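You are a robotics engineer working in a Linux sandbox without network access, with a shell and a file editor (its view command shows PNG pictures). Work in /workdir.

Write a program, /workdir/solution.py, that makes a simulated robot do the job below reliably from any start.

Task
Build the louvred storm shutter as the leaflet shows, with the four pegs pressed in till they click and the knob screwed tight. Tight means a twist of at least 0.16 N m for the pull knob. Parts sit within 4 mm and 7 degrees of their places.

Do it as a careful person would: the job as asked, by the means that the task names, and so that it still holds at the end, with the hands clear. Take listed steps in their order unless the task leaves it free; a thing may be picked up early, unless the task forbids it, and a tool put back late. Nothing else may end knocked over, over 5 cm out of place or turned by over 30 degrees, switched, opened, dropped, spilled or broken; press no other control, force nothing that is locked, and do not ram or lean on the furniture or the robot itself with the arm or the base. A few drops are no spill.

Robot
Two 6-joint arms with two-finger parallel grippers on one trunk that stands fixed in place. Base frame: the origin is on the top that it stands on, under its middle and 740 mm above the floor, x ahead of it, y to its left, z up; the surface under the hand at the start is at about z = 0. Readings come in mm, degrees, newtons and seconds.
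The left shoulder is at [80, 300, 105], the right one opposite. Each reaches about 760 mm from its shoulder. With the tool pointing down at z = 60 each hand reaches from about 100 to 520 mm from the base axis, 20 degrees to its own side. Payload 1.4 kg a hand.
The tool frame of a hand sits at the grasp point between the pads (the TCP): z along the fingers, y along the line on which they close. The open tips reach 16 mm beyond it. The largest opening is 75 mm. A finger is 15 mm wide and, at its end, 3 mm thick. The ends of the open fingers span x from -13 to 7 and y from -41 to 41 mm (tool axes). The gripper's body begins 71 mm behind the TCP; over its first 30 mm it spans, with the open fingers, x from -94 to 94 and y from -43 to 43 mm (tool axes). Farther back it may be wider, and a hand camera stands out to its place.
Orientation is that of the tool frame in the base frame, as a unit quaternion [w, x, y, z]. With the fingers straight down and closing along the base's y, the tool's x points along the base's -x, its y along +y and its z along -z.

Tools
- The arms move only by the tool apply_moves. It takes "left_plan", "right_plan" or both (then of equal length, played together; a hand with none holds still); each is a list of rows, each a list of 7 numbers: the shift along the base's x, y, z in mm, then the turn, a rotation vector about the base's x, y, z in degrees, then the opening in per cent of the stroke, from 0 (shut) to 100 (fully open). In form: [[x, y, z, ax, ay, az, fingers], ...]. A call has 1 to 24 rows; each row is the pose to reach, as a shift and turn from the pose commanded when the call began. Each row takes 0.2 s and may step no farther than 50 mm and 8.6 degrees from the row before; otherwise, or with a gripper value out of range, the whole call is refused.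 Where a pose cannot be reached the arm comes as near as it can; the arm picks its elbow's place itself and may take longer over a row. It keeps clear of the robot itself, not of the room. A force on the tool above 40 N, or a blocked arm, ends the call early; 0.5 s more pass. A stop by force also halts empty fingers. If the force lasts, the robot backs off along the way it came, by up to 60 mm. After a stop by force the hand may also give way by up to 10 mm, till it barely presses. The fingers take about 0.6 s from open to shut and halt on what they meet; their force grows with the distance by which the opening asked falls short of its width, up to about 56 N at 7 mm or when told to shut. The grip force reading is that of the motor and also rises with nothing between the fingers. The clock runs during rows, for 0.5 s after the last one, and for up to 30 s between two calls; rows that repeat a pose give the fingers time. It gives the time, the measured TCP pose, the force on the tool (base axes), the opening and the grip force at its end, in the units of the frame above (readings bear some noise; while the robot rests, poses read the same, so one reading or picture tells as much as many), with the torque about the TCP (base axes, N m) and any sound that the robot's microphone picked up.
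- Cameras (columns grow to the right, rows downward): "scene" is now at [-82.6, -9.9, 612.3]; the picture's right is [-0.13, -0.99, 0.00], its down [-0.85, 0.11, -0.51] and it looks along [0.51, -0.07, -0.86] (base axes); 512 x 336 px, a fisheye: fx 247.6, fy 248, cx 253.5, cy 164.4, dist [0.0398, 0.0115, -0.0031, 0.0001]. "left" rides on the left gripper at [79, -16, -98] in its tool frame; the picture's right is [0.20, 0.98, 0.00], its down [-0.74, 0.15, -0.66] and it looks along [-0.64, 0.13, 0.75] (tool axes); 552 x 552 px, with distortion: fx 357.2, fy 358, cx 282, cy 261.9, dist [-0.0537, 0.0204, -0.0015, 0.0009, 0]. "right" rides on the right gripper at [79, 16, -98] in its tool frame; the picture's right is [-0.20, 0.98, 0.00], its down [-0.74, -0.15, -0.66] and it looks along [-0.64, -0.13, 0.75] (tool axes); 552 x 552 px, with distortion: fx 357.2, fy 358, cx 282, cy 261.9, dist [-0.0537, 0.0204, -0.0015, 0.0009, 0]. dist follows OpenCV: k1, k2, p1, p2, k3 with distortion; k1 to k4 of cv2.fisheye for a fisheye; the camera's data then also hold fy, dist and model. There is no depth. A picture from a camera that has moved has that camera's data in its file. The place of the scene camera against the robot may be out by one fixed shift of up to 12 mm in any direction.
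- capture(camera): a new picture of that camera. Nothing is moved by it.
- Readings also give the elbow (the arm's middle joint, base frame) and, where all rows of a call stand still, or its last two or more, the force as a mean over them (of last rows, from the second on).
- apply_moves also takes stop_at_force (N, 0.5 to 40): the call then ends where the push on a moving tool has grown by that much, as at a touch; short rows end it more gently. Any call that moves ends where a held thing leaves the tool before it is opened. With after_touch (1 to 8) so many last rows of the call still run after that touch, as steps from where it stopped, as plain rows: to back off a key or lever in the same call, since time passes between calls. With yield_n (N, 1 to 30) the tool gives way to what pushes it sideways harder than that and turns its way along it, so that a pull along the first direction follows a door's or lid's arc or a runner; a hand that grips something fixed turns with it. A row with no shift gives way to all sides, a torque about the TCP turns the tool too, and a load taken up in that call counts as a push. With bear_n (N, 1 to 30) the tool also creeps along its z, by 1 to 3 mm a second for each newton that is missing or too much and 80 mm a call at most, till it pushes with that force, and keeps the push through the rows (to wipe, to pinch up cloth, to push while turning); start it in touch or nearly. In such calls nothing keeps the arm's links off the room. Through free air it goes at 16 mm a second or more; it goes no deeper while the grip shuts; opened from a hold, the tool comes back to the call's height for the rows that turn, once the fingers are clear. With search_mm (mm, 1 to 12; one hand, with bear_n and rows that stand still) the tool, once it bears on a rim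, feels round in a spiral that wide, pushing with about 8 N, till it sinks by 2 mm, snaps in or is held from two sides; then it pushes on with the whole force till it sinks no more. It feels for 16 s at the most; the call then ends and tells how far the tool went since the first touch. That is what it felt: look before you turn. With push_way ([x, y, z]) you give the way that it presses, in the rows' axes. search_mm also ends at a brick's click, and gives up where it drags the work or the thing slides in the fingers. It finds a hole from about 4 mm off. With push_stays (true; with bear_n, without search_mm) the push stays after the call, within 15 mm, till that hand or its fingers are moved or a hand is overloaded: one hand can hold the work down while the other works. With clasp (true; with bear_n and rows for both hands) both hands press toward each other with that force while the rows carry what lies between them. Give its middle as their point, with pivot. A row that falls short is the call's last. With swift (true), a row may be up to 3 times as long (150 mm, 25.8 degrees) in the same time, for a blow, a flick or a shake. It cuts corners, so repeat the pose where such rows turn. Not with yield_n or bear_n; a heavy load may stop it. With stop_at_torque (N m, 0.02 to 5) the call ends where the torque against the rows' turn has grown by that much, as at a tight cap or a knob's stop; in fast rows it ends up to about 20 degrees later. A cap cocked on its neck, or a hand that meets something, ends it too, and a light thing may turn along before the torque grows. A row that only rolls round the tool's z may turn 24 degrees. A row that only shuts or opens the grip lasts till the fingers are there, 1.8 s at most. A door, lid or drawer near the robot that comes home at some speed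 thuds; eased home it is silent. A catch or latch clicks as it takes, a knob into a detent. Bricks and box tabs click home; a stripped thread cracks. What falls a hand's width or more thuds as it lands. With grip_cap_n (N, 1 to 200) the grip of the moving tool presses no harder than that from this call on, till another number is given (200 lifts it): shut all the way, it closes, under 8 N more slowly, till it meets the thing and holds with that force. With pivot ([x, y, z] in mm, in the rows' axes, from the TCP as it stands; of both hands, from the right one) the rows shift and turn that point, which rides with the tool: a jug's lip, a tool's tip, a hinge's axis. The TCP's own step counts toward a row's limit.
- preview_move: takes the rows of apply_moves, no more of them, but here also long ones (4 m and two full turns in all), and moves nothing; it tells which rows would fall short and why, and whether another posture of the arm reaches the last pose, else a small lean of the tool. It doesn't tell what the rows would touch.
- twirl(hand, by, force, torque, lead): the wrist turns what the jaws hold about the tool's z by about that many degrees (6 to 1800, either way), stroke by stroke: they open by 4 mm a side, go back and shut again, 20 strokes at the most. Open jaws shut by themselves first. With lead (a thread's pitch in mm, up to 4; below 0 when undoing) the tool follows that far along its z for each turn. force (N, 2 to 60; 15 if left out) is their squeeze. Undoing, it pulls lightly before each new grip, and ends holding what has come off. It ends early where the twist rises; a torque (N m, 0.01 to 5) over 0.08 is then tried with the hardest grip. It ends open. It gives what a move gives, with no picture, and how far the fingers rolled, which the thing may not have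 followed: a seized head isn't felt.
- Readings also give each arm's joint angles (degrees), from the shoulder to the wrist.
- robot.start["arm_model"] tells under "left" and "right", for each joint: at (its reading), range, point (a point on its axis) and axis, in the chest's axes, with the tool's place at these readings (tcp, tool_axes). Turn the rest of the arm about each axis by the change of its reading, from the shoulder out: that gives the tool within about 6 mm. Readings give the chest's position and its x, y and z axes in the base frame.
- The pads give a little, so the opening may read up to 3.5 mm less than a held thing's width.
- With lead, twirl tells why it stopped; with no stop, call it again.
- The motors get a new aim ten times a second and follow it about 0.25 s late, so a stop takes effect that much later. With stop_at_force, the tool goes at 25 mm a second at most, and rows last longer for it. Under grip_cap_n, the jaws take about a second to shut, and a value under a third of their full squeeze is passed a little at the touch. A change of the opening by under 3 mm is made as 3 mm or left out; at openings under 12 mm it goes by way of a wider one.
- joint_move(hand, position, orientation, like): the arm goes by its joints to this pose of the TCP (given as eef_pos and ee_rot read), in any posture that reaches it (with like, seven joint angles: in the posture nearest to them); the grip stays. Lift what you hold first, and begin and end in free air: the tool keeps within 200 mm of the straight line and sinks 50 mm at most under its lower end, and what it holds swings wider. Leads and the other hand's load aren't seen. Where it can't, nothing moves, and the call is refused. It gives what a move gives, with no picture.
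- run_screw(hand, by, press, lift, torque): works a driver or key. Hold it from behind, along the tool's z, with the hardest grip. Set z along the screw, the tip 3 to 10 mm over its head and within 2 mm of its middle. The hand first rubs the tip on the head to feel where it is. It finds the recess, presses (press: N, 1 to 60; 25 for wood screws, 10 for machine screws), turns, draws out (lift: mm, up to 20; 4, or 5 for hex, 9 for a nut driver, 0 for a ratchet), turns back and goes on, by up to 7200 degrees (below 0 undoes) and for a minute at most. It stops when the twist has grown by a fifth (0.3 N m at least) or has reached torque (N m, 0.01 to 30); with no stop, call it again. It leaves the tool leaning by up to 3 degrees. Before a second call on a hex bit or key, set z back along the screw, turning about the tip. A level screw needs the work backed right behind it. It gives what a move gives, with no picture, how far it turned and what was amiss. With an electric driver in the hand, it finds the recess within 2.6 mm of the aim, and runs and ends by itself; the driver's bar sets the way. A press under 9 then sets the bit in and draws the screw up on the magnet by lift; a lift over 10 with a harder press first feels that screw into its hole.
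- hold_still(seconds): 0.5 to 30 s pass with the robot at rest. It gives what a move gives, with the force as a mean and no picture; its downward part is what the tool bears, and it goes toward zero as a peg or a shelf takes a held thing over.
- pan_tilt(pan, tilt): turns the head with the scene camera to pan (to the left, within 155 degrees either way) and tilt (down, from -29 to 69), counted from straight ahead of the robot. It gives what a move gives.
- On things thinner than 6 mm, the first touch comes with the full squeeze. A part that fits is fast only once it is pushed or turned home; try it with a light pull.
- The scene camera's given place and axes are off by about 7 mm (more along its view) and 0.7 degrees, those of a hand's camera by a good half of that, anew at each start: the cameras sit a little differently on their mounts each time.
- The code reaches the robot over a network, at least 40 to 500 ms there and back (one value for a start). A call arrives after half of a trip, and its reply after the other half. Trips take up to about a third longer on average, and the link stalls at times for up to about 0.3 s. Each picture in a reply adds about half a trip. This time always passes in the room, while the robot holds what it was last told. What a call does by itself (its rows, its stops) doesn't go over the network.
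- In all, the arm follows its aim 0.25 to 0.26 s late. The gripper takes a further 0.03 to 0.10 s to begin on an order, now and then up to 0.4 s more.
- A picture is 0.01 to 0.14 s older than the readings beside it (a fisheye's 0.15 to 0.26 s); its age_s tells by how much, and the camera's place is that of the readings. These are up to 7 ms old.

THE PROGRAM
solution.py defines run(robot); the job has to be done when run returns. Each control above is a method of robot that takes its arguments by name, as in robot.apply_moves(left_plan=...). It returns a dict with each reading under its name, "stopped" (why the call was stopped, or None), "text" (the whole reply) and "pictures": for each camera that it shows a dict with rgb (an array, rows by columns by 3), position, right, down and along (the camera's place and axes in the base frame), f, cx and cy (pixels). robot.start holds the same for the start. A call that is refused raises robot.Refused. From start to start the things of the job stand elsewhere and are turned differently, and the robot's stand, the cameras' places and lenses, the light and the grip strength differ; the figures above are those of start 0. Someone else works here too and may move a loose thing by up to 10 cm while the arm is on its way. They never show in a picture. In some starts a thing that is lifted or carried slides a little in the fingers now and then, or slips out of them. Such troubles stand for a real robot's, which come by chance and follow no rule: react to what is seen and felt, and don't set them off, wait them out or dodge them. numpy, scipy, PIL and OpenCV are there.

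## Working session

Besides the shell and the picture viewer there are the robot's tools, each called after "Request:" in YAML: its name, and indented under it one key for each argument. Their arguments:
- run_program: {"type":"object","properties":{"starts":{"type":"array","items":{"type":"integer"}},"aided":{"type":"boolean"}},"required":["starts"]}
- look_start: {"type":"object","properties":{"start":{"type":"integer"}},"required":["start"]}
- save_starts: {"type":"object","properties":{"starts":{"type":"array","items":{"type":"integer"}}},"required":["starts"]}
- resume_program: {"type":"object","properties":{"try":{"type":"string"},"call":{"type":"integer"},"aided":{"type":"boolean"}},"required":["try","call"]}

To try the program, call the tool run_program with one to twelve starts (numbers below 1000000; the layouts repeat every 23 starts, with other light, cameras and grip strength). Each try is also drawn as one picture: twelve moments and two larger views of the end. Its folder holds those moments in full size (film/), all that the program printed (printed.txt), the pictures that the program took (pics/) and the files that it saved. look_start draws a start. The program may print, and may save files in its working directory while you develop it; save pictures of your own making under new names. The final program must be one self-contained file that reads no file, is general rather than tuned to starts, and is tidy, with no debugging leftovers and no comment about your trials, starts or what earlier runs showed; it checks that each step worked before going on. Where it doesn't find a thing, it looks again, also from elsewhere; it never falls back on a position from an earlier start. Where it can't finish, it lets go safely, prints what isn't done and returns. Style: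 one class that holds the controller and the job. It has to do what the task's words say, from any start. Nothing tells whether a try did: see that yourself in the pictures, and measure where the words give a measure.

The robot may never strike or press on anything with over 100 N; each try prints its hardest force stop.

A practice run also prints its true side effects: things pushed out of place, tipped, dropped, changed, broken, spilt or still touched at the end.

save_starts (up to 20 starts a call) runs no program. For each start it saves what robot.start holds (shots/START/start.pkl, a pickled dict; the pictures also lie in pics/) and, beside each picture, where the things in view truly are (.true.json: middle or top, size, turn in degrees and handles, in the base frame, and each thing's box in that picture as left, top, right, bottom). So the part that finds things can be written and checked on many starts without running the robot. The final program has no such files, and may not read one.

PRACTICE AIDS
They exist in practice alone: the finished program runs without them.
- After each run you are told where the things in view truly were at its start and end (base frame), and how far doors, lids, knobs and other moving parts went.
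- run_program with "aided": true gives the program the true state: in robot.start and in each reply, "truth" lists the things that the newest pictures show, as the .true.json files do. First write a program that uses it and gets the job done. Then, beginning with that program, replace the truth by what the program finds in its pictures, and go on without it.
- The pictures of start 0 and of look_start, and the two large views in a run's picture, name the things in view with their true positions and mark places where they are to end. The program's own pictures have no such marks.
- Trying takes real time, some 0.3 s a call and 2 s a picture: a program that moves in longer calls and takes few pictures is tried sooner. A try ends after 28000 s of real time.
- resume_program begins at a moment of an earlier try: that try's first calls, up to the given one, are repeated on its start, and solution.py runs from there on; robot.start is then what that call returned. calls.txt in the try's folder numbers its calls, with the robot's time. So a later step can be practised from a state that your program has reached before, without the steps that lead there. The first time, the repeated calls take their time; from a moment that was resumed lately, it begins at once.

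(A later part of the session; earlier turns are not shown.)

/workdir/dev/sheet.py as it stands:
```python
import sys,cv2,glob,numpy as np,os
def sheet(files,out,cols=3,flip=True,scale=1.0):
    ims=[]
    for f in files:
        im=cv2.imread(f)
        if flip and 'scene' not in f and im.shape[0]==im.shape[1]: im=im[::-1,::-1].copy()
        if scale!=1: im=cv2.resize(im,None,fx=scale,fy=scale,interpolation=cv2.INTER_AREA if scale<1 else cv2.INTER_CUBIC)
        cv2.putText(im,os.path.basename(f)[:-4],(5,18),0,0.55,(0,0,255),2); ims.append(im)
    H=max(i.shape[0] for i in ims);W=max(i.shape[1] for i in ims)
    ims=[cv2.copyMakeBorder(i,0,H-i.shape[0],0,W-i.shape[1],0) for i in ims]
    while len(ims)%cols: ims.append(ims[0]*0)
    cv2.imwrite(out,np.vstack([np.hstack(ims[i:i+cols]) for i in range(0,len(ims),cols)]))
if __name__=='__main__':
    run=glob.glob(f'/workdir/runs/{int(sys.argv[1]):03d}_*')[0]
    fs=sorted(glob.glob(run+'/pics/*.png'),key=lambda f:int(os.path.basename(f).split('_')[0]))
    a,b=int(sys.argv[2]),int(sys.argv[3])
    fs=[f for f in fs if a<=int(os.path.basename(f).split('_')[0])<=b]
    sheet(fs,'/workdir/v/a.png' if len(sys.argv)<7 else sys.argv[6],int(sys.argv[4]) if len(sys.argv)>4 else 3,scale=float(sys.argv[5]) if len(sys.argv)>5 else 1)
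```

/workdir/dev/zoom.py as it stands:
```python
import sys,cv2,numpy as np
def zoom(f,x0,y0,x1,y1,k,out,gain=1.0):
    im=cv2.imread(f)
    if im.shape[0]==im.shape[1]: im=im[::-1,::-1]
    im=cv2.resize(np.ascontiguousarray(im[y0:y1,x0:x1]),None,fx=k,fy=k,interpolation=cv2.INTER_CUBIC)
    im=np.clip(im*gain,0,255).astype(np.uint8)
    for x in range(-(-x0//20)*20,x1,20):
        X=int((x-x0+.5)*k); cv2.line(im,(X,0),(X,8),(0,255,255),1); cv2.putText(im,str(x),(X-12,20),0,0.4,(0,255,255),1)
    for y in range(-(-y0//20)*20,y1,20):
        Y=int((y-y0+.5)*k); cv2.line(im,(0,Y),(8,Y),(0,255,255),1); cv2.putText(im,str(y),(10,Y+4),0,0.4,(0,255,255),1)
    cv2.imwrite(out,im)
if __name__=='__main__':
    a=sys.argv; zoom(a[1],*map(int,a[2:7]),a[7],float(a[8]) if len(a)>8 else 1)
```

Request:
run_program:
  starts: [22]

```text
start 22: the program ran to its end; ended at 182 s after 137 calls; force stops 0; side effects: none; picture: runs/005_start22/film.png
truly, at the start (base frame, mm): louvre slat middle [347.0, 382.0, 29.0], turned -65.0 degrees; louvre slat middle [360.0, 354.0, 29.0], turned -65.0 degrees; louvre slat middle [373.0, 325.0, 29.0], turned -65.0 degrees; louvre slat middle [386.0, 297.0, 29.0], turned -65.0 degrees; louvre slat middle [399.0, 269.0, 29.0], turned -65.0 degrees; louvre slat middle [412.0, 241.0, 29.0], turned -65.0 degrees; louvre slat middle [425.0, 213.0, 29.0], turned -65.0 degrees; cover strip middle [298.0, -281.0, 18.0], turned 173.0 degrees; cover strip middle [338.0, -362.0, 20.0], turned 0.0 degrees; shutter peg middle [424.0, -569.0, 8.0], turned -175.0 degrees; shutter peg middle [555.0, -390.0, 8.0], turned -141.0 degrees; pull knob middle [614.0, -411.0, 14.0], turned -43.0 degrees; slat holder middle [386.0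, 297.0, 11.0], turned -65.0 degrees; peg block middle [293.0, -445.0, 11.0], turned -90.0 degrees; bead rest middle [338.0, -335.0, 7.0], turned -90.0 degrees; shutter frame middle [313.0, -60.0, 30.0], turned -90.0 degrees
truly, at the end (base frame, mm): louvre slat middle [347.0, 382.0, 29.0], turned -65.0 degrees; louvre slat middle [360.0, 354.0, 29.0], turned -65.0 degrees; louvre slat middle [373.0, 325.0, 29.0], turned -65.0 degrees; louvre slat middle [386.0, 297.0, 29.0], turned -65.0 degrees; louvre slat middle [399.0, 269.0, 29.0], turned -65.0 degrees; louvre slat middle [412.0, 241.0, 29.0], turned -65.0 degrees; louvre slat middle [425.0, 213.0, 29.0], turned -65.0 degrees; cover strip middle [298.0, -281.0, 18.0], turned 173.0 degrees; cover strip middle [338.0, -362.0, 20.0], turned 0.0 degrees; shutter peg middle [424.0, -569.0, 8.0], turned -175.0 degrees; shutter peg middle [602.0, -311.0, 8.0], turned -14.0 degrees; shutter peg middle [548.0, -311.0, 8.0], turned -47.0 degrees; shutter peg middle [555.0, -390.0, 8.0], turned -141.0 degrees; pull knob middle [614.0, -411.0, 14.0], turned -43.0 degrees; shutter frame middle [313.0, -60.0, 30.0], turned -90.0 degrees; bead rest middle [338.0, -335.0, 7.0], turned -90.0 degrees
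  2.53 -0.32] [ 0.1  -0.41 -0.37 -0.22  2.4  -0.4 ] [2.0, 0.6, 1.6]
J 4 1 [ 0.04 -0.37 -0.49 -0.12  2.4  -0.29] [ 0.   -0.41 -0.37 -0.22  2.3  -0.4 ] [-0.3, 0.3, 0.7]
J 4 0.5 [ 0.03 -0.37 -0.5  -0.11  1.7  -0.28] [ 0.   -0.41 -0.37 -0.22  1.6  -0.4 ] [0.6, 0.0, 1.2]
J 4 0 [ 0.04 -0.4  -0.41 -0.16  1.23 -0.3 ] [ 0.   -0.41 -0.37 -0.22  1.2  -0.4 ] [0.0, 0.6, 0.4]
J 4 -0.5 [ 0.09 -0.41 -0.39 -0.18  1.01 -0.33] [ 0.1  -0.41 -0.37 -0.22  1.   -0.3 ] [-0.6, -0.7, 0.5]
J 4 -1 [ 0.12 -0.41 -0.37 -0.2   0.55 -0.33] [ 0.1  -0.41 -0.37 -0.22  0.6  -0.3 ] [0.3, -0.1, 0.5]
J 4 -1.5 [ 0.05 -0.43 -0.33 -0.22  0.07 -0.32] [ 0.   -0.41 -0.37 -0.22  0.1  -0.4 ] [-0.5, 0.2, 0.8]
J 4 -2 [-0.05 -0.33 -0.42 -0.11 -0.8  -0.48] [ 0.   -0.41 -0.37 -0.22 -0.7  -0.4 ] [-0.6, 0.4, 0.6]
J 4 -1 [ 0.16 -0.35 -0.4  -0.11 -0.5  -0.33] [ 0.1  -0.41 -0.37 -0.22 -0.6  -0.3 ] [0.1, -1.0, 1.7]
J 4 0 [ 0.06 -0.35 -0.38 -0.14 -0.4  -0.33] [ 0.   -0.41 -0.27 -0.22 -0.5  -0.4 ] [-0.5, 0.2, 1.3]
J 5 4 [ 0.13 -0.5  -0.21 -0.28 -0.42  3.24] [ 0.1  -0.41 -0.27 -0.22 -0.4   3.3 ] [1.1, -0.4, 1.9]
J 5 3.5 [ 0.13 -0.4  -0.29 -0.18 -0.41  3.35] [ 0.1  -0.41 -0.27 -0.22 -0.5   3.4 ] [-0.5, -1.4, 0.5]
J 5 3 [ 0.17 -0.42 -0.28 -0.18 -0.39  3.39] [ 0.1  -0.41 -0.27 -0.22 -0.4   3.3 ] [0.2, -0.9, 1.0]
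J 5 2.5 [ 0.17 -0.43 -0.25 -0.2  -0.41  3.28] [ 0.2  -0.41 -0.27 -0.22 -0.4   3.3 ] [0.4, 0.6, 0.9]
J 5 2 [ 0.14 -0.43 -0.23 -0.23 -0.47  3.03] [ 0.1  -0.41 -0.27 -0.22 -0.4   3.  ] [-1.4, -0.7, 0.1]
J 5 1.5 [ 0.04 -0.4  -0.26 -0.22 -0.45  2.57] [ 0.   -0.41 -0.27 -0.22 -0.4   2.6 ] [-0.9, -0.2, -0.4]
J 5 1 [ 0.01 -0.42 -0.19 -0.26 -0.43  2.07] [ 0.   -0.41 -0.27 -0.22 -0.4   2.1 ] [0.6, 0.3, 0.4]
J 5 0.5 [ 0.15 -0.42 -0.18 -0.28 -0.37  1.62] [ 0.1  -0.41 -0.27 -0.22 -0.4   1.6 ] [-1.0, -0.4, -0.3]
J 5 0 [ 0.07 -0.42 -0.18 -0.25 -0.49  1.09] [ 0.1  -0.41 -0.27 -0.22 -0.4   1.1 ] [-0.1, -0.2, 0.4]
J 5 -0.5 [ 0.1  -0.43 -0.21 -0.2  -0.43  0.76] [ 0.1  -0.41 -0.27 -0.22 -0.4   0.7 ] [0.2, 0.5, 1.9]
J 5 -1 [ 0.1  -0.33 -0.31 -0.1  -0.44  0.06] [ 0.1  -0.41 -0.17 -0.22 -0.4   0.1 ] [-0.6, 0.5, 0.6]
J 5 -1.5 [ 0.17 -0.29 -0.25 -0.19 -0.38 -0.34] [ 0.1  -0.41 -0.17 -0.22 -0.4  -0.4 ] [1.3, 0.6, 2.1]
J 5 -2 [ 0.22 -0.32 -0.21 -0.21 -0.33 -0.77] [ 0.1  -0.41 -0.17 -0.22 -0.4  -0.8 ] [0.8, 1.0, 0.8]
J 5 -1 [ 0.1  -0.32 -0.21 -0.21 -0.47 -0.74] [ 0.1  -0.41 -0.17 -0.22 -0.4  -0.7 ] [1.1, 0.1, 0.5]
J 5 0 [ 0.18 -0.32 -0.21 -0.21 -0.42 -0.56] [ 0.2  -0.41 -0.17 -0.22 -0.4  -0.5 ] [0.7, -0.2, 1.0]
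[326.62  48.2  302.86] True
```

```bash
cd /workdir; cut -c1-150 runs/005_start22/printed.txt | head -80; ls runs/005_start22/pics/*.png; python3 dev/sheet.py 5 1 40 4 0.75;python3 dev/sheet.py 5 41 400 3 1 v/b.png
```

```text
left 100 75.0 0.2
right 100 75.0 0.1
left 75 56.1 0.1
right 75 56.1 0.0
left 50 38.1 0.0
right 50 38.1 0.0
left 25 18.9 0.0
right 25 18.9 0.3
left 8 5.9 0.1
right 8 5.9 0.0
left 0 0.0 39.4
right 0 0.0 39.0
J 0 4 [ 3.75  0.57  0.85  1.3  -0.82 -0.76] [ 3.7   0.49  0.93  1.18 -0.8  -0.7 ] [-0.4, -1.5, -1.0]
J 0 3.5 [ 3.52  0.53  0.97  1.11 -0.85 -0.76] [ 3.5   0.59  0.93  1.18 -0.8  -0.8 ] [-2.8, 0.1, -2.6]
J 0 3 [ 3.42  0.57  0.89  1.15 -0.85 -0.63] [ 3.4   0.59  0.93  1.18 -0.8  -0.6 ] [-2.2, -0.9, -2.5]
J 0 2.5 [ 3.16  0.49  0.93  1.08 -0.77 -0.66] [ 3.1   0.59  0.83  1.18 -0.8  -0.7 ] [-2.5, 0.4, -2.8]
J 0 2 [ 2.55  0.57  0.79  1.14 -0.85 -0.57] [ 2.6   0.59  0.83  1.18 -0.8  -0.6 ] [-2.8, 0.3, -2.3]
J 0 1.5 [ 2.11  0.56  0.73  1.21 -0.8  -0.55] [ 2.1   0.59  0.83  1.18 -0.8  -0.6 ] [-2.4, 0.8, -2.7]
J 0 1 [ 1.4   0.54  0.72  1.14 -0.8  -0.56] [ 1.4   0.49  0.73  1.18 -0.8  -0.6 ] [-1.5, 0.8, -2.2]
J 0 0.5 [ 0.88  0.53  0.73  1.14 -0.77 -0.62] [ 0.9   0.49  0.73  1.18 -0.8  -0.6 ] [-1.8, 0.7, -1.6]
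J 0 0 [ 0.49  0.44  0.73  1.11 -0.82 -0.54] [ 0.5   0.49  0.73  1.08 -0.8  -0.6 ] [0.1, 0.4, -1.6]
J 0 -0.5 [-0.07  0.51  0.65  1.13 -0.81 -0.64] [-0.1   0.49  0.63  1.08 -0.8  -0.6 ] [-0.3, 1.1, -1.5]
J 0 -1 [-0.57  0.49  0.64  1.16 -0.78 -0.68] [-0.6   0.49  0.63  1.08 -0.8  -0.6 ] [1.9, 0.6, 0.5]
J 0 -1.5 [-1.17  0.43  0.75  1.   -0.87 -0.69] [-1.1   0.49  0.63  1.08 -0.8  -0.7 ] [0.3, 0.5, 0.0]
J 0 -2 [-1.61  0.43  0.66  1.09 -0.82 -0.67] [-1.6   0.49  0.63  1.08 -0.8  -0.7 ] [2.0, 0.8, -0.3]
J 0 -1 [-1.24  0.46  0.63  1.08 -0.74 -0.55] [-1.3   0.49  0.63  1.08 -0.8  -0.5 ] [1.9, -1.7, -1.3]
J 0 0 [-0.21  0.41  0.68  1.08 -0.68 -0.45] [-0.3   0.49  0.63  1.08 -0.8  -0.5 ] [2.6, -1.2, 0.1]
J 1 4 [-0.14  3.36  0.78  0.93 -0.65 -0.4 ] [-0.2   3.39  0.73  0.98 -0.7  -0.5 ] [-3.5, -1.5, -1.2]
J 1 3.5 [-0.12  3.36  0.73  0.98 -0.64 -0.38] [-0.2   3.39  0.73  0.98 -0.7  -0.5 ] [-4.3, -1.6, -2.6]
J 1 3 [-0.12  3.39  0.63  1.03 -0.64 -0.38] [-0.2   3.39  0.63  0.98 -0.8  -0.5 ] [-1.9, -0.9, -1.6]
J 1 2.5 [-0.14  3.39  0.56  1.1  -0.65 -0.4 ] [-0.2   3.29  0.63  0.98 -0.7  -0.5 ] [0.2, -1.2, -1.4]
J 1 2 [-0.17  3.17  0.6   1.06 -0.77 -0.41] [-0.2   3.19  0.63  0.98 -0.7  -0.5 ] [2.4, -0.8, -0.9]
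J 1 1.5 [-0.14  3.11  0.5   1.1  -0.65 -0.4 ] [-0.1   3.09  0.53  1.08 -0.7  -0.5 ] [0.0, -0.5, -2.3]
J 1 1 [-0.14  2.42  0.55  1.05 -0.78 -0.49] [-0.1   2.39  0.53  1.08 -0.7  -0.5 ] [-0.2, -1.8, -3.1]
J 1 0.5 [-0.1   1.79  0.49  1.04 -0.78 -0.45] [-0.1   1.79  0.53  1.08 -0.7  -0.5 ] [1.0, -0.7, -1.4]
J 1 0 [-0.1   1.71  0.49  1.01 -0.78 -0.45] [ 0.    1.69  0.43  1.08 -0.7  -0.5 ] [0.1, -1.0, -3.1]
J 1 -0.5 [-0.19  0.85  0.4   1.04 -0.81 -0.53] [-0.2   0.89  0.43  1.08 -0.8  -0.5 ] [0.9, -0.9, -1.9]
J 1 -1 [-0.06  0.75  0.41  1.01 -0.77 -0.41] [ 0.    0.79  0.43  1.08 -0.7  -0.5 ] [0.0, -1.2, -1.9]
J 1 -1.5 [-0.09 -0.04  0.38  1.02 -0.78 -0.42] [-0.1  -0.01  0.33  1.08 -0.8  -0.5 ] [1.9, -0.9, -0.8]
J 1 -2 [-0.11 -0.83  0.24  1.15 -0.79 -0.44] [-0.1  -0.91  0.33  1.08 -0.8  -0.5 ] [1.6, -0.8, -0.3]
J 1 -1 [-0.09 -0.69  0.16  1.2  -0.78 -0.42] [-0.1  -0.81  0.33  0.98 -0.8  -0.5 ] [-1.5, -1.5, -1.4]
J 1 0 [ 0.01 -0.77  0.36  0.96 -0.66 -0.46] [ 0.   -0.81  0.33  0.98 -0.7  -0.5 ] [-2.6, 0.9, -0.5]
J 2 4 [ 0.04 -0.53  3.19  1.02 -0.64 -0.45] [ 0.   -0.61  3.33  0.88 -0.7  -0.5 ] [1.5, -1.1, 3.4]
J 2 3.5 [-0.1  -0.53  3.21  1.   -0.77 -0.46] [-0.1  -0.61  3.33  0.88 -0.7  -0.5 ] [-0.4, -0.4, 1.4]
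J 2 3 [-0.06 -0.51  3.19  1.   -0.76 -0.42] [ 0.   -0.61  3.33  0.88 -0.7  -0.5 ] [-2.9, 0.3, -0.5]
J 2 2.5 [ 0.06 -0.49  3.15  1.02 -0.63 -0.43] [ 0.   -0.61  3.23  0.88 -0.7  -0.4 ] [-3.2, -0.8, -1.5]
J 2 2 [-0.08 -0.55  3.17  0.94 -0.77 -0.44] [-0.1  -0.61  3.23  0.88 -0.7  -0.5 ] [-4.2, 0.2, -2.4]
J 2 1.5 [-0.06 -0.53  2.7   0.92 -0.77 -0.41] [ 0.   -0.61  2.73  0.88 -0.7  -0.5 ] [-4.4, -0.6, -4.0]
J 2 1 [-0.06 -0.61  2.52  0.85 -0.78 -0.52] [ 0.   -0.61  2.43  0.88 -0.7  -0.4 ] [-3.1, -0.8, -3.1]
J 2 0.5 [-0.09 -0.61  1.57  0.86 -0.78 -0.43] [-0.1  -0.61  1.53  0.88 -0.7  -0.5 ] [-4.1, -0.1, -2.6]
J 2 0 [-0.05 -0.56  1.3   0.85 -0.77 -0.39] [ 0.   -0.51  1.33  0.88 -0.7  -0.4 ] [-4.2, 0.1, -3.3]
J 2 -0.5 [-0.04 -0.57  0.49  0.86 -0.65 -0.39] [ 0.   -0.51  0.53  0.88 -0.7  -0.4 ] [-5.4, -0.8, -3.7]
J 2 -1 [-0.04 -0.6   0.33  0.83 -0.66 -0.39] [ 0.   -0.51  0.23  0.88 -0.7  -0.4 ] [-4.3, -0.1, -3.5]
J 2 -1.5 [ 0.07 -0.56 -0.45  0.84 -0.64 -0.4 ] [ 0.   -0.51 -0.47  0.88 -0.7  -0.4 ] [-5.5, -0.5, -4.2]
J 2 -2 [-0.02 -0.48 -0.74  0.95 -0.65 -0.37] [ 0.   -0.51 -0.67  0.88 -0.7  -0.4 ] [-4.1, -1.0, -2.6]
J 2 -1 [ 0.05 -0.49 -0.72  0.93 -0.65 -0.42] [ 0.1  -0.51 -0.67  0.88 -0.7  -0.4 ] [-1.1, -1.8, -0.9]
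J 2 0 [-0.02 -0.49 -0.7   0.91 -0.67 -0.48] [ 0.   -0.51 -0.57  0.88 -0.7  -0.4 ] [-0.9, -0.8, 2.0]
J 3 4 [-0.04 -0.47 -0.63  3.15 -0.65 -0.4 ] [ 0.   -0.51 -0.57  3.08 -0.7  -0.4 ] [-1.3, -0.7, -0.5]
J 3 3.5 [ 0.01 -0.53 -0.54  3.14 -0.65 -0.46] [ 0.   -0.51 -0.57  3.18 -0.6  -0.4 ] [-1.1, -1.0, 0.3]
J 3 3 [ 0.01 -0.54 -0.52  3.11 -0.65 -0.46] [ 0.1  -0.51 -0.57  3.18 -0.6  -0.4 ] [-0.1, -1.2, 0.0]
J 3 2.5 [-0.04 -0.52 -0.54  3.11 -0.65 -0.4 ] [ 0.   -0.51 -0.57  3.18 -0.7  -0.4 ] [-0.5, -0.5, 1.1]
J 3 2 [-0.06 -0.52 -0.54  3.11 -0.66 -0.42] [ 0.   -0.51 -0.57  3.18 -0.7  -0.4 ] [-0.6, 0.0, 1.4]
J 3 1.5 [ 0.03 -0.5  -0.53  3.09 -0.64 -0.44] [ 0.   -0.51 -0.57  3.08 -0.6  -0.4 ] [-0.8, -1.5, 1.3]
J 3 1 [ 0.06 -0.42 -0.62  2.85 -0.64 -0.42] [ 0.1  -0.51 -0.57  2.78 -0.6  -0.4 ] [-1.0, -0.3, 0.7]
J 3 0.5 [ 0.05 -0.5  -0.54  1.81 -0.64 -0.42] [ 0.   -0.51 -0.57  1.78 -0.7  -0.4 ] [0.7, 0.8, 1.6]
J 3 0 [ 0.16 -0.42 -0.59  1.56 -0.61 -0.32] [ 0.1  -0.51 -0.57  1.48 -0.6  -0.4 ] [0.4, 0.1, 2.5]
J 3 -0.5 [ 0.11 -0.5  -0.47  0.94 -0.63 -0.36] [ 0.1  -0.51 -0.47  0.98 -0.6  -0.4 ] [0.0, -1.8, 2.6]
J 3 -1 [ 0.13 -0.48 -0.48  0.46 -0.62 -0.34] [ 0.1  -0.51 -0.47  0.48 -0.6  -0.4 ] [-0.9, -2.0, 1.4]
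J 3 -1.5 [ 0.11 -0.46 -0.51  0.1  -0.63 -0.36] [ 0.1  -0.51 -0.47  0.08 -0.6  -0.4 ] [-1.8, -0.4, 1.8]
J 3 -2 [ 0.13 -0.4  -0.52 -0.28 -0.62 -0.34] [ 0.1  -0.41 -0.47 -0.22 -0.6  -0.4 ] [-1.0, -0.8, 1.2]
J 3 -1 [-0.07 -0.44 -0.48 -0.27 -0.67 -0.41] [ 0.   -0.51 -0.47 -0.32 -0.6  -0.4 ] [1.4, 0.1, 2.3]
J 3 0 [ 0.12 -0.39 -0.53 -0.17 -0.51 -0.37] [ 0.1  -0.41 -0.47 -0.22 -0.6  -0.4 ] [-1.3, -0.7, 0.5]
J 4 4 [-0.21 -0.4  -0.53 -0.18  2.44 -0.43] [-0.1  -0.41 -0.47 -0.22  2.5  -0.4 ] [-1.0, 0.5, -1.1]
J 4 3.5 [-0.15 -0.4  -0.52 -0.18  2.56 -0.51] [-0.1  -0.41 -0.47 -0.22  2.6  -0.4 ] [-0.7, -0.1, -0.4]
J 4 3 [-0.05 -0.41 -0.5  -0.2   2.59 -0.42] [ 0.   -0.41 -0.47 -0.22  2.6  -0.4 ] [-1.0, -0.6, -0.1]
J 4 2.5 [-0.03 -0.43 -0.48 -0.2   2.6  -0.4 ] [ 0.   -0.41 -0.47 -0.22  2.5  -0.4 ] [-0.9, -0.2, 0.9]
J 4 2 [ 0.09 -0.43 -0.46 -0.21  2.51 -0.37] [ 0.1  -0.41 -0.37 -0.22  2.5  -0.4 ] [-0.3, -1.4, 0.8]
J 4 1.5 [ 0.16 -0.45 -0.44 -0.21  2.53 -0.32] [ 0.1  -0.41 -0.37 -0.22  2.4  -0.4 ] [2.0, 0.6, 1.6]
J 4 1 [ 0.04 -0.37 -0.49 -0.12  2.4  -0.29] [ 0.   -0.41 -0.37 -0.22  2.3  -0.4 ] [-0.3, 0.3, 0.7]
J 4 0.5 [ 0.03 -0.37 -0.5  -0.11  1.7  -0.28] [ 0.   -0.41 -0.37 -0.22  1.6  -0.4 ] [0.6, 0.0, 1.2]
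runs/005_start22/pics/000_left.png
runs/005_start22/pics/000_right.png
runs/005_start22/pics/000_scene.png
runs/005_start22/pics/005_left.png
runs/005_start22/pics/007_right.png
runs/005_start22/pics/010_left.png
runs/005_start22/pics/012_right.png
runs/005_start22/pics/015_left.png
runs/005_start22/pics/017_right.png
runs/005_start22/pics/020_left.png
runs/005_start22/pics/022_right.png
runs/005_start22/pics/025_left.png
runs/005_start22/pics/027_right.png
runs/005_start22/pics/030_left.png
runs/005_start22/pics/032_right.png
runs/005_start22/pics/147_left.png
runs/005_start22/pics/150_left.png
runs/005_start22/pics/154_left.png
runs/005_start22/pics/157_left.png
runs/005_start22/pics/161_left.png
runs/005_start22/pics/164_left.png
```

View /workdir/v/a.png

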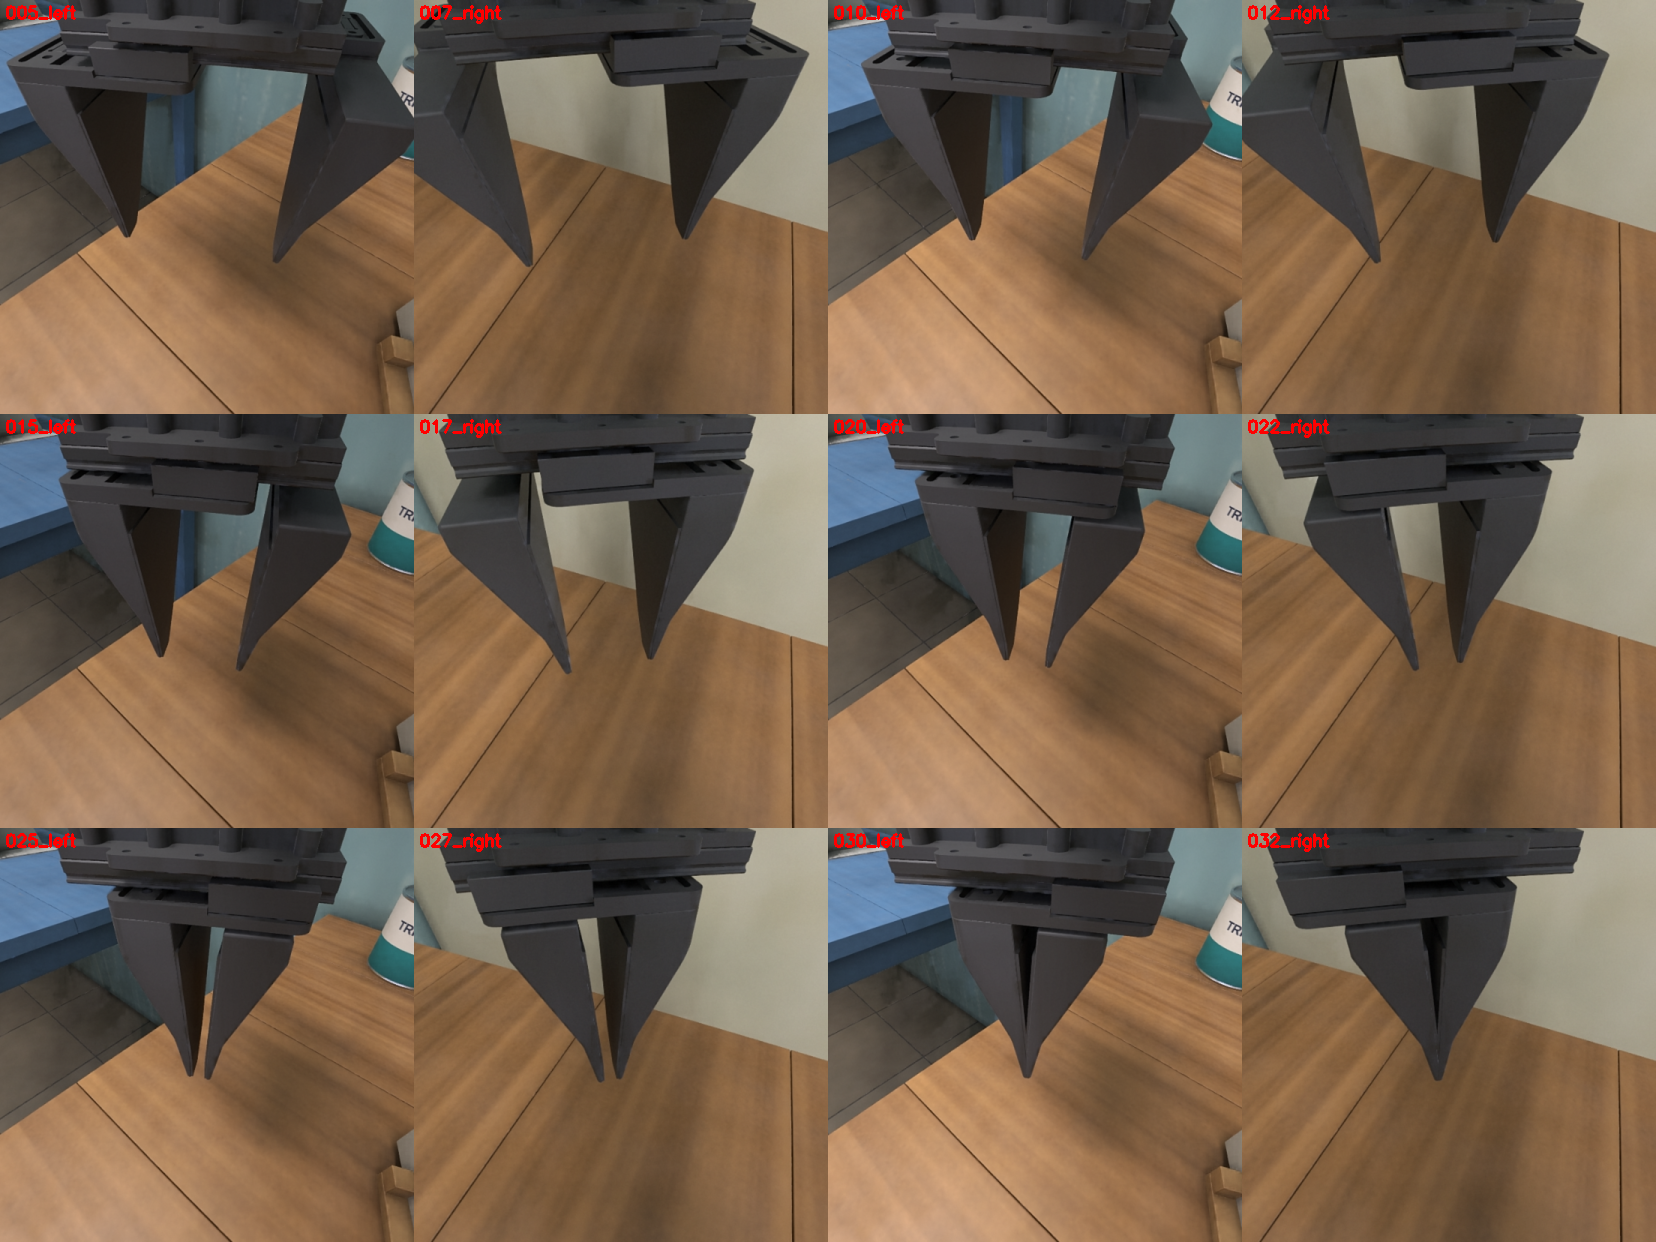

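View /workdir/v/b.png

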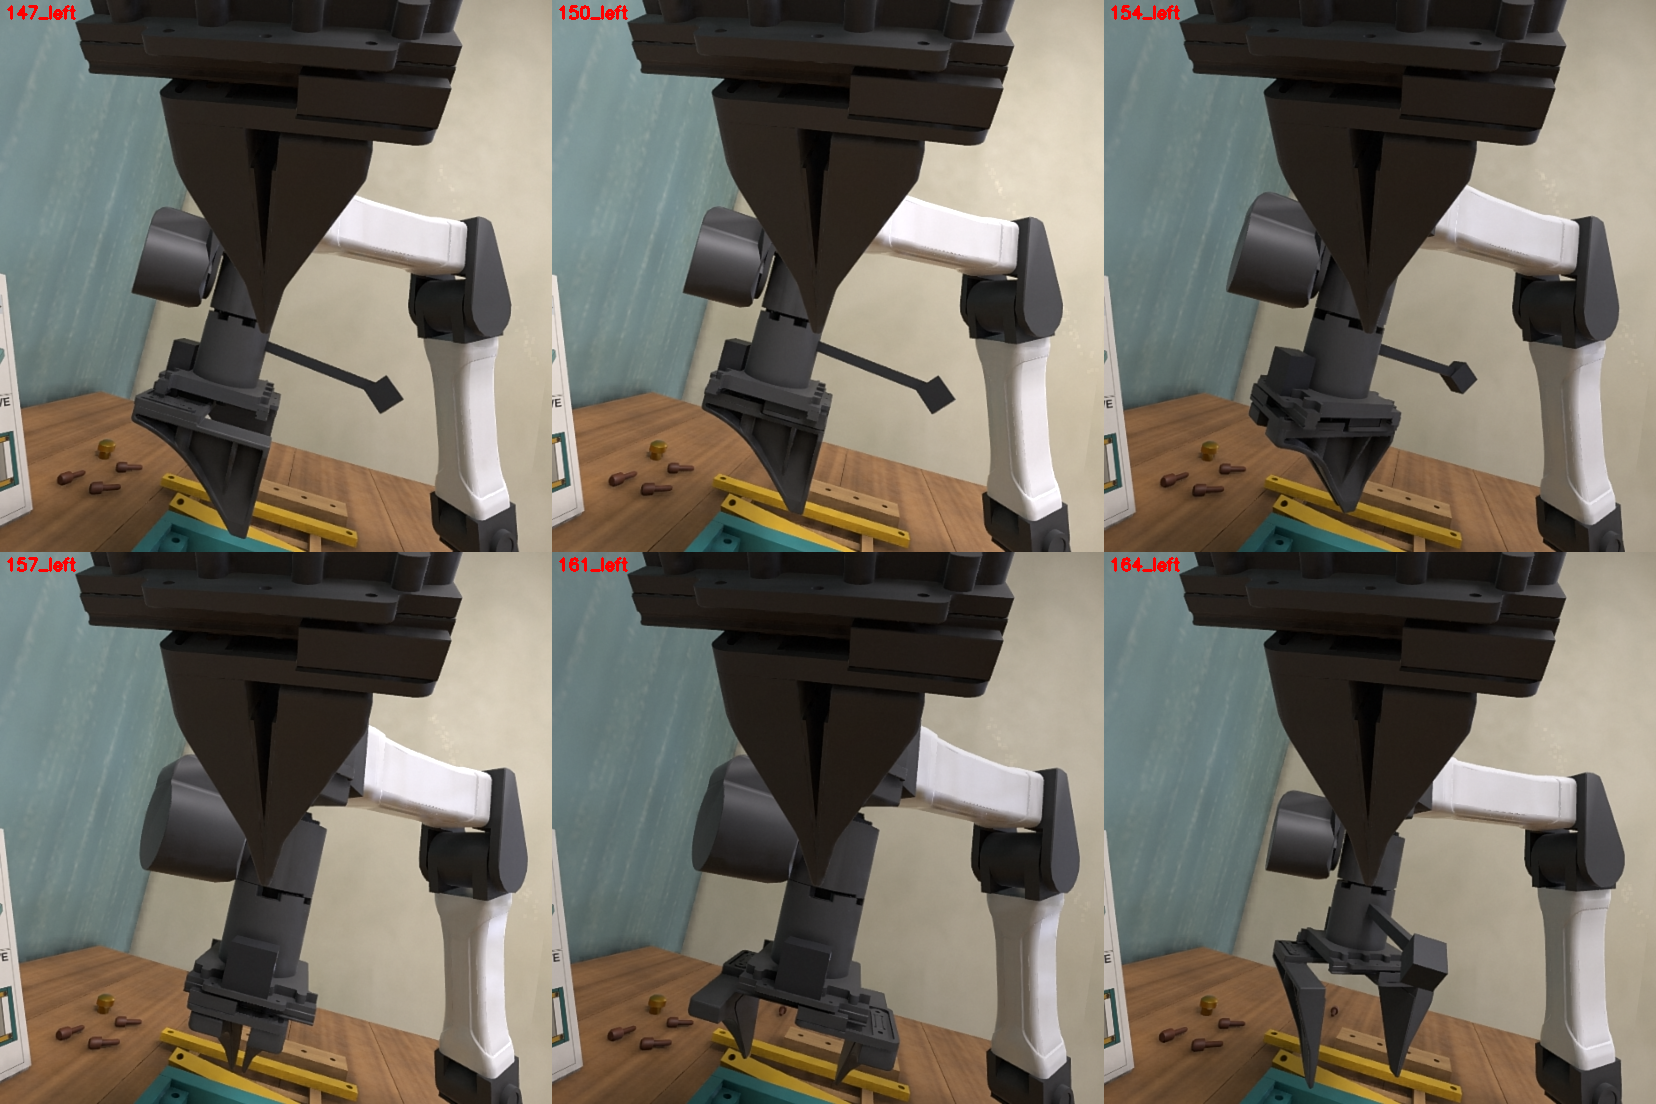

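```bash
cd /workdir; python3 -c "
import pickle, numpy as np, cv2
for h in ['right','left']:
  ims=[]
  for s in range(23):
    d=pickle.load(open(f'shots/{s}/start.pkl','rb'))
    im=cv2.resize(d['pictures'][h]['rgb'][::-1,::-1,::-1].copy(),None,fx=.5,fy=.5,interpolation=cv2.INTER_AREA)
    cv2.putText(im,str(s),(5,25),0,0.8,(0,0,255),2)
    ims.append(im)
  ims.append(ims[0]*0)
  cv2.imwrite(f'v/{h}.png',np.vstack([np.hstack(ims[i*6:i*6+6]) for i in range(4)]))
"
```

```text
(no output)
```

View /workdir/v/right.png

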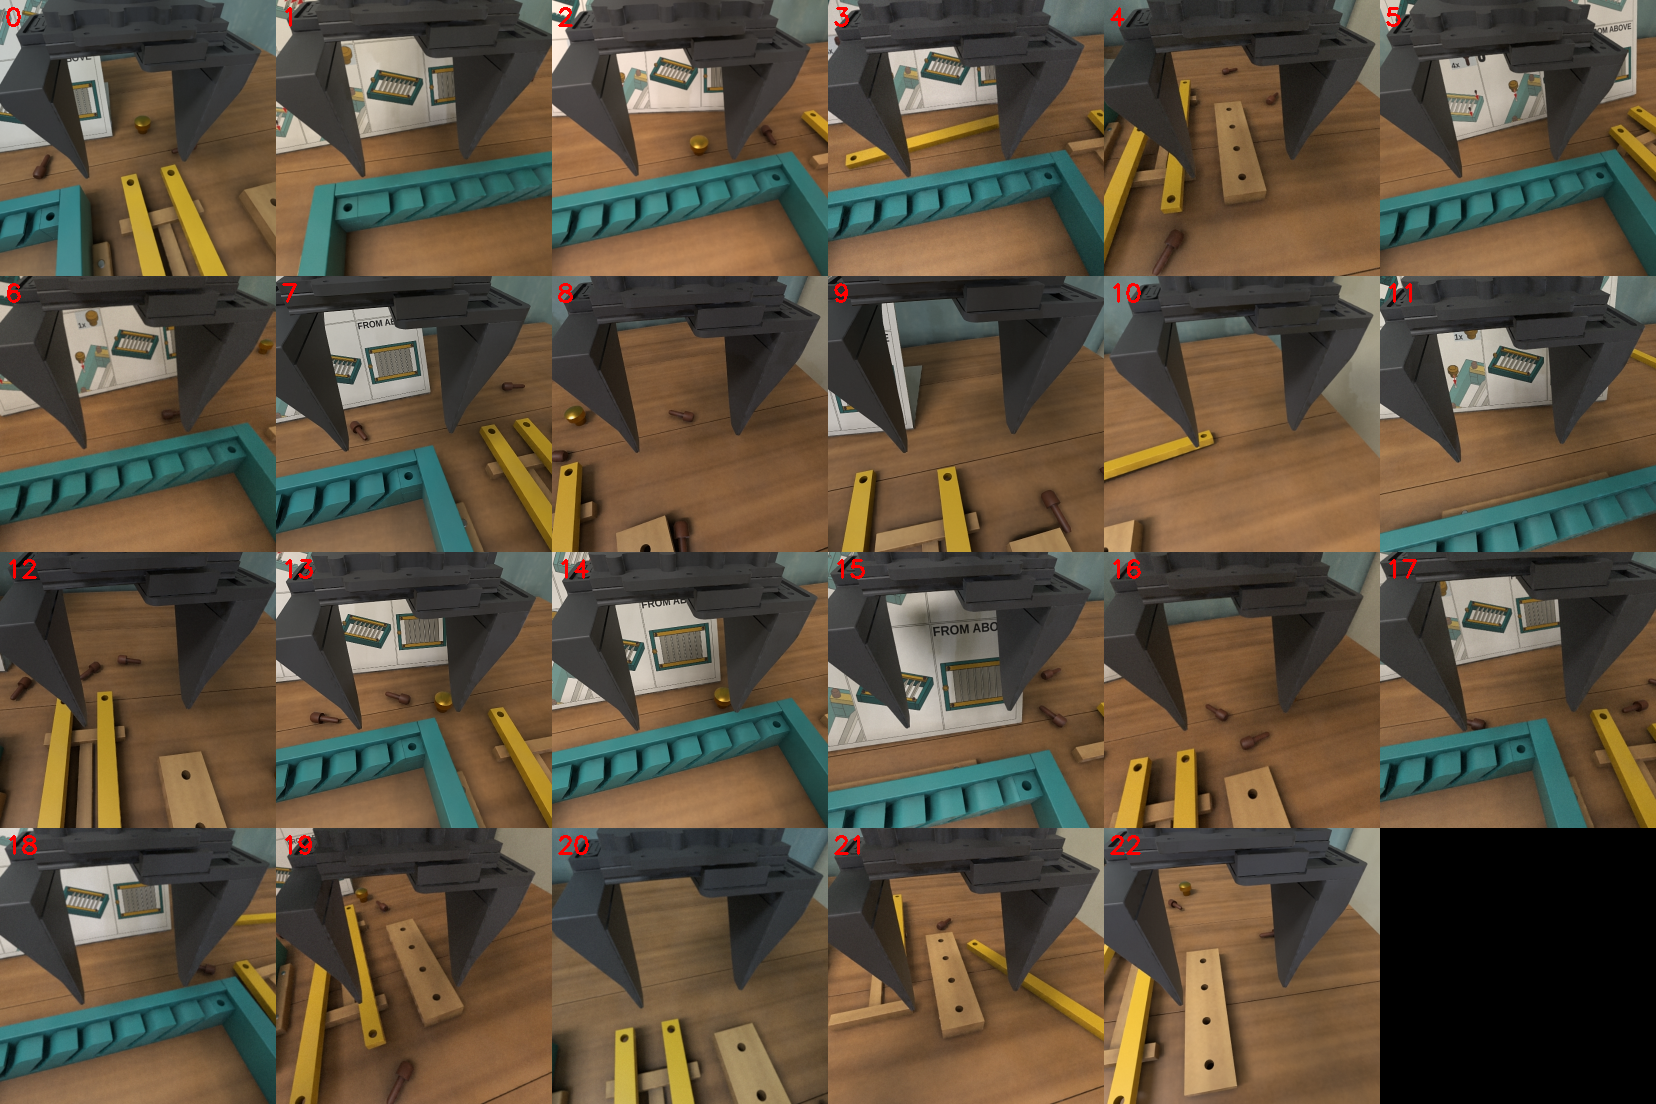

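View /workdir/v/left.png

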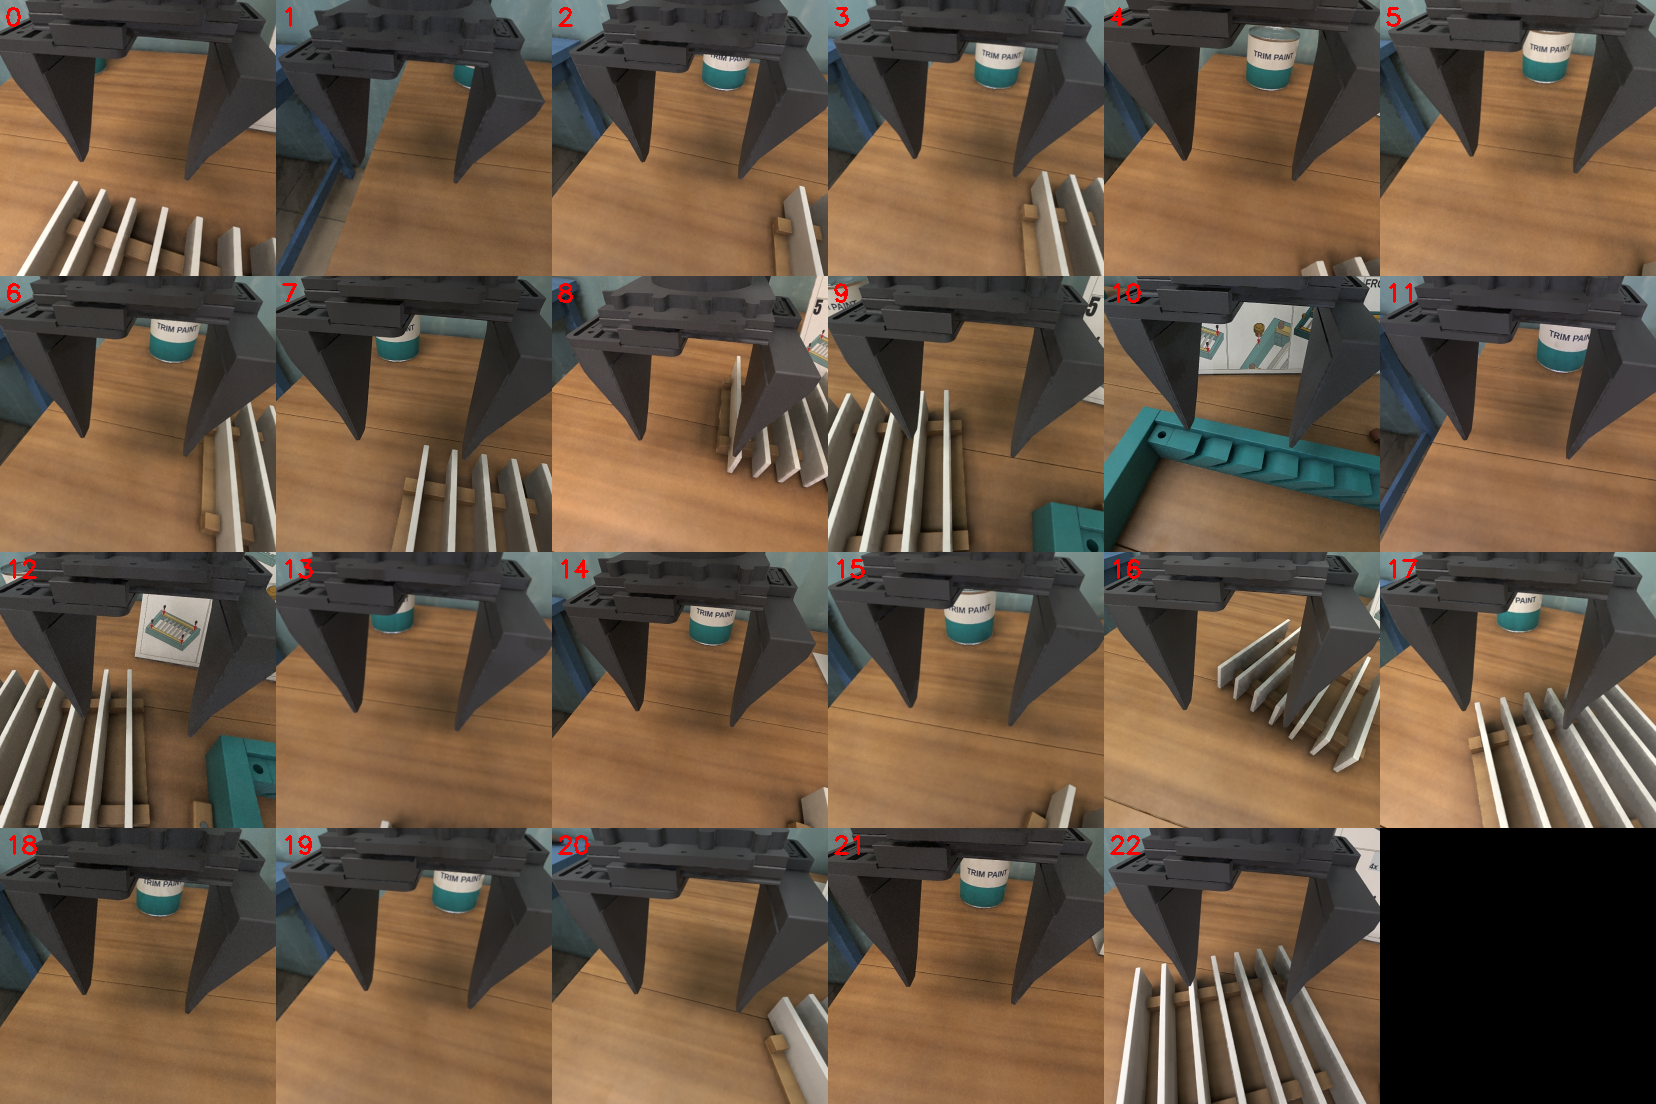

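```bash
cd /workdir; python3 dev/zoom.py runs/005_start22/pics/012_right.png 0 0 552 380 3 v/a.png 2;python3 dev/zoom.py runs/005_start22/pics/022_right.png 0 0 552 380 3 v/b.png 2; python3 dev/zoom.py runs/005_start22/pics/150_left.png 120 300 420 540 5 v/c.png 2.2
```

```text
(no output)
```

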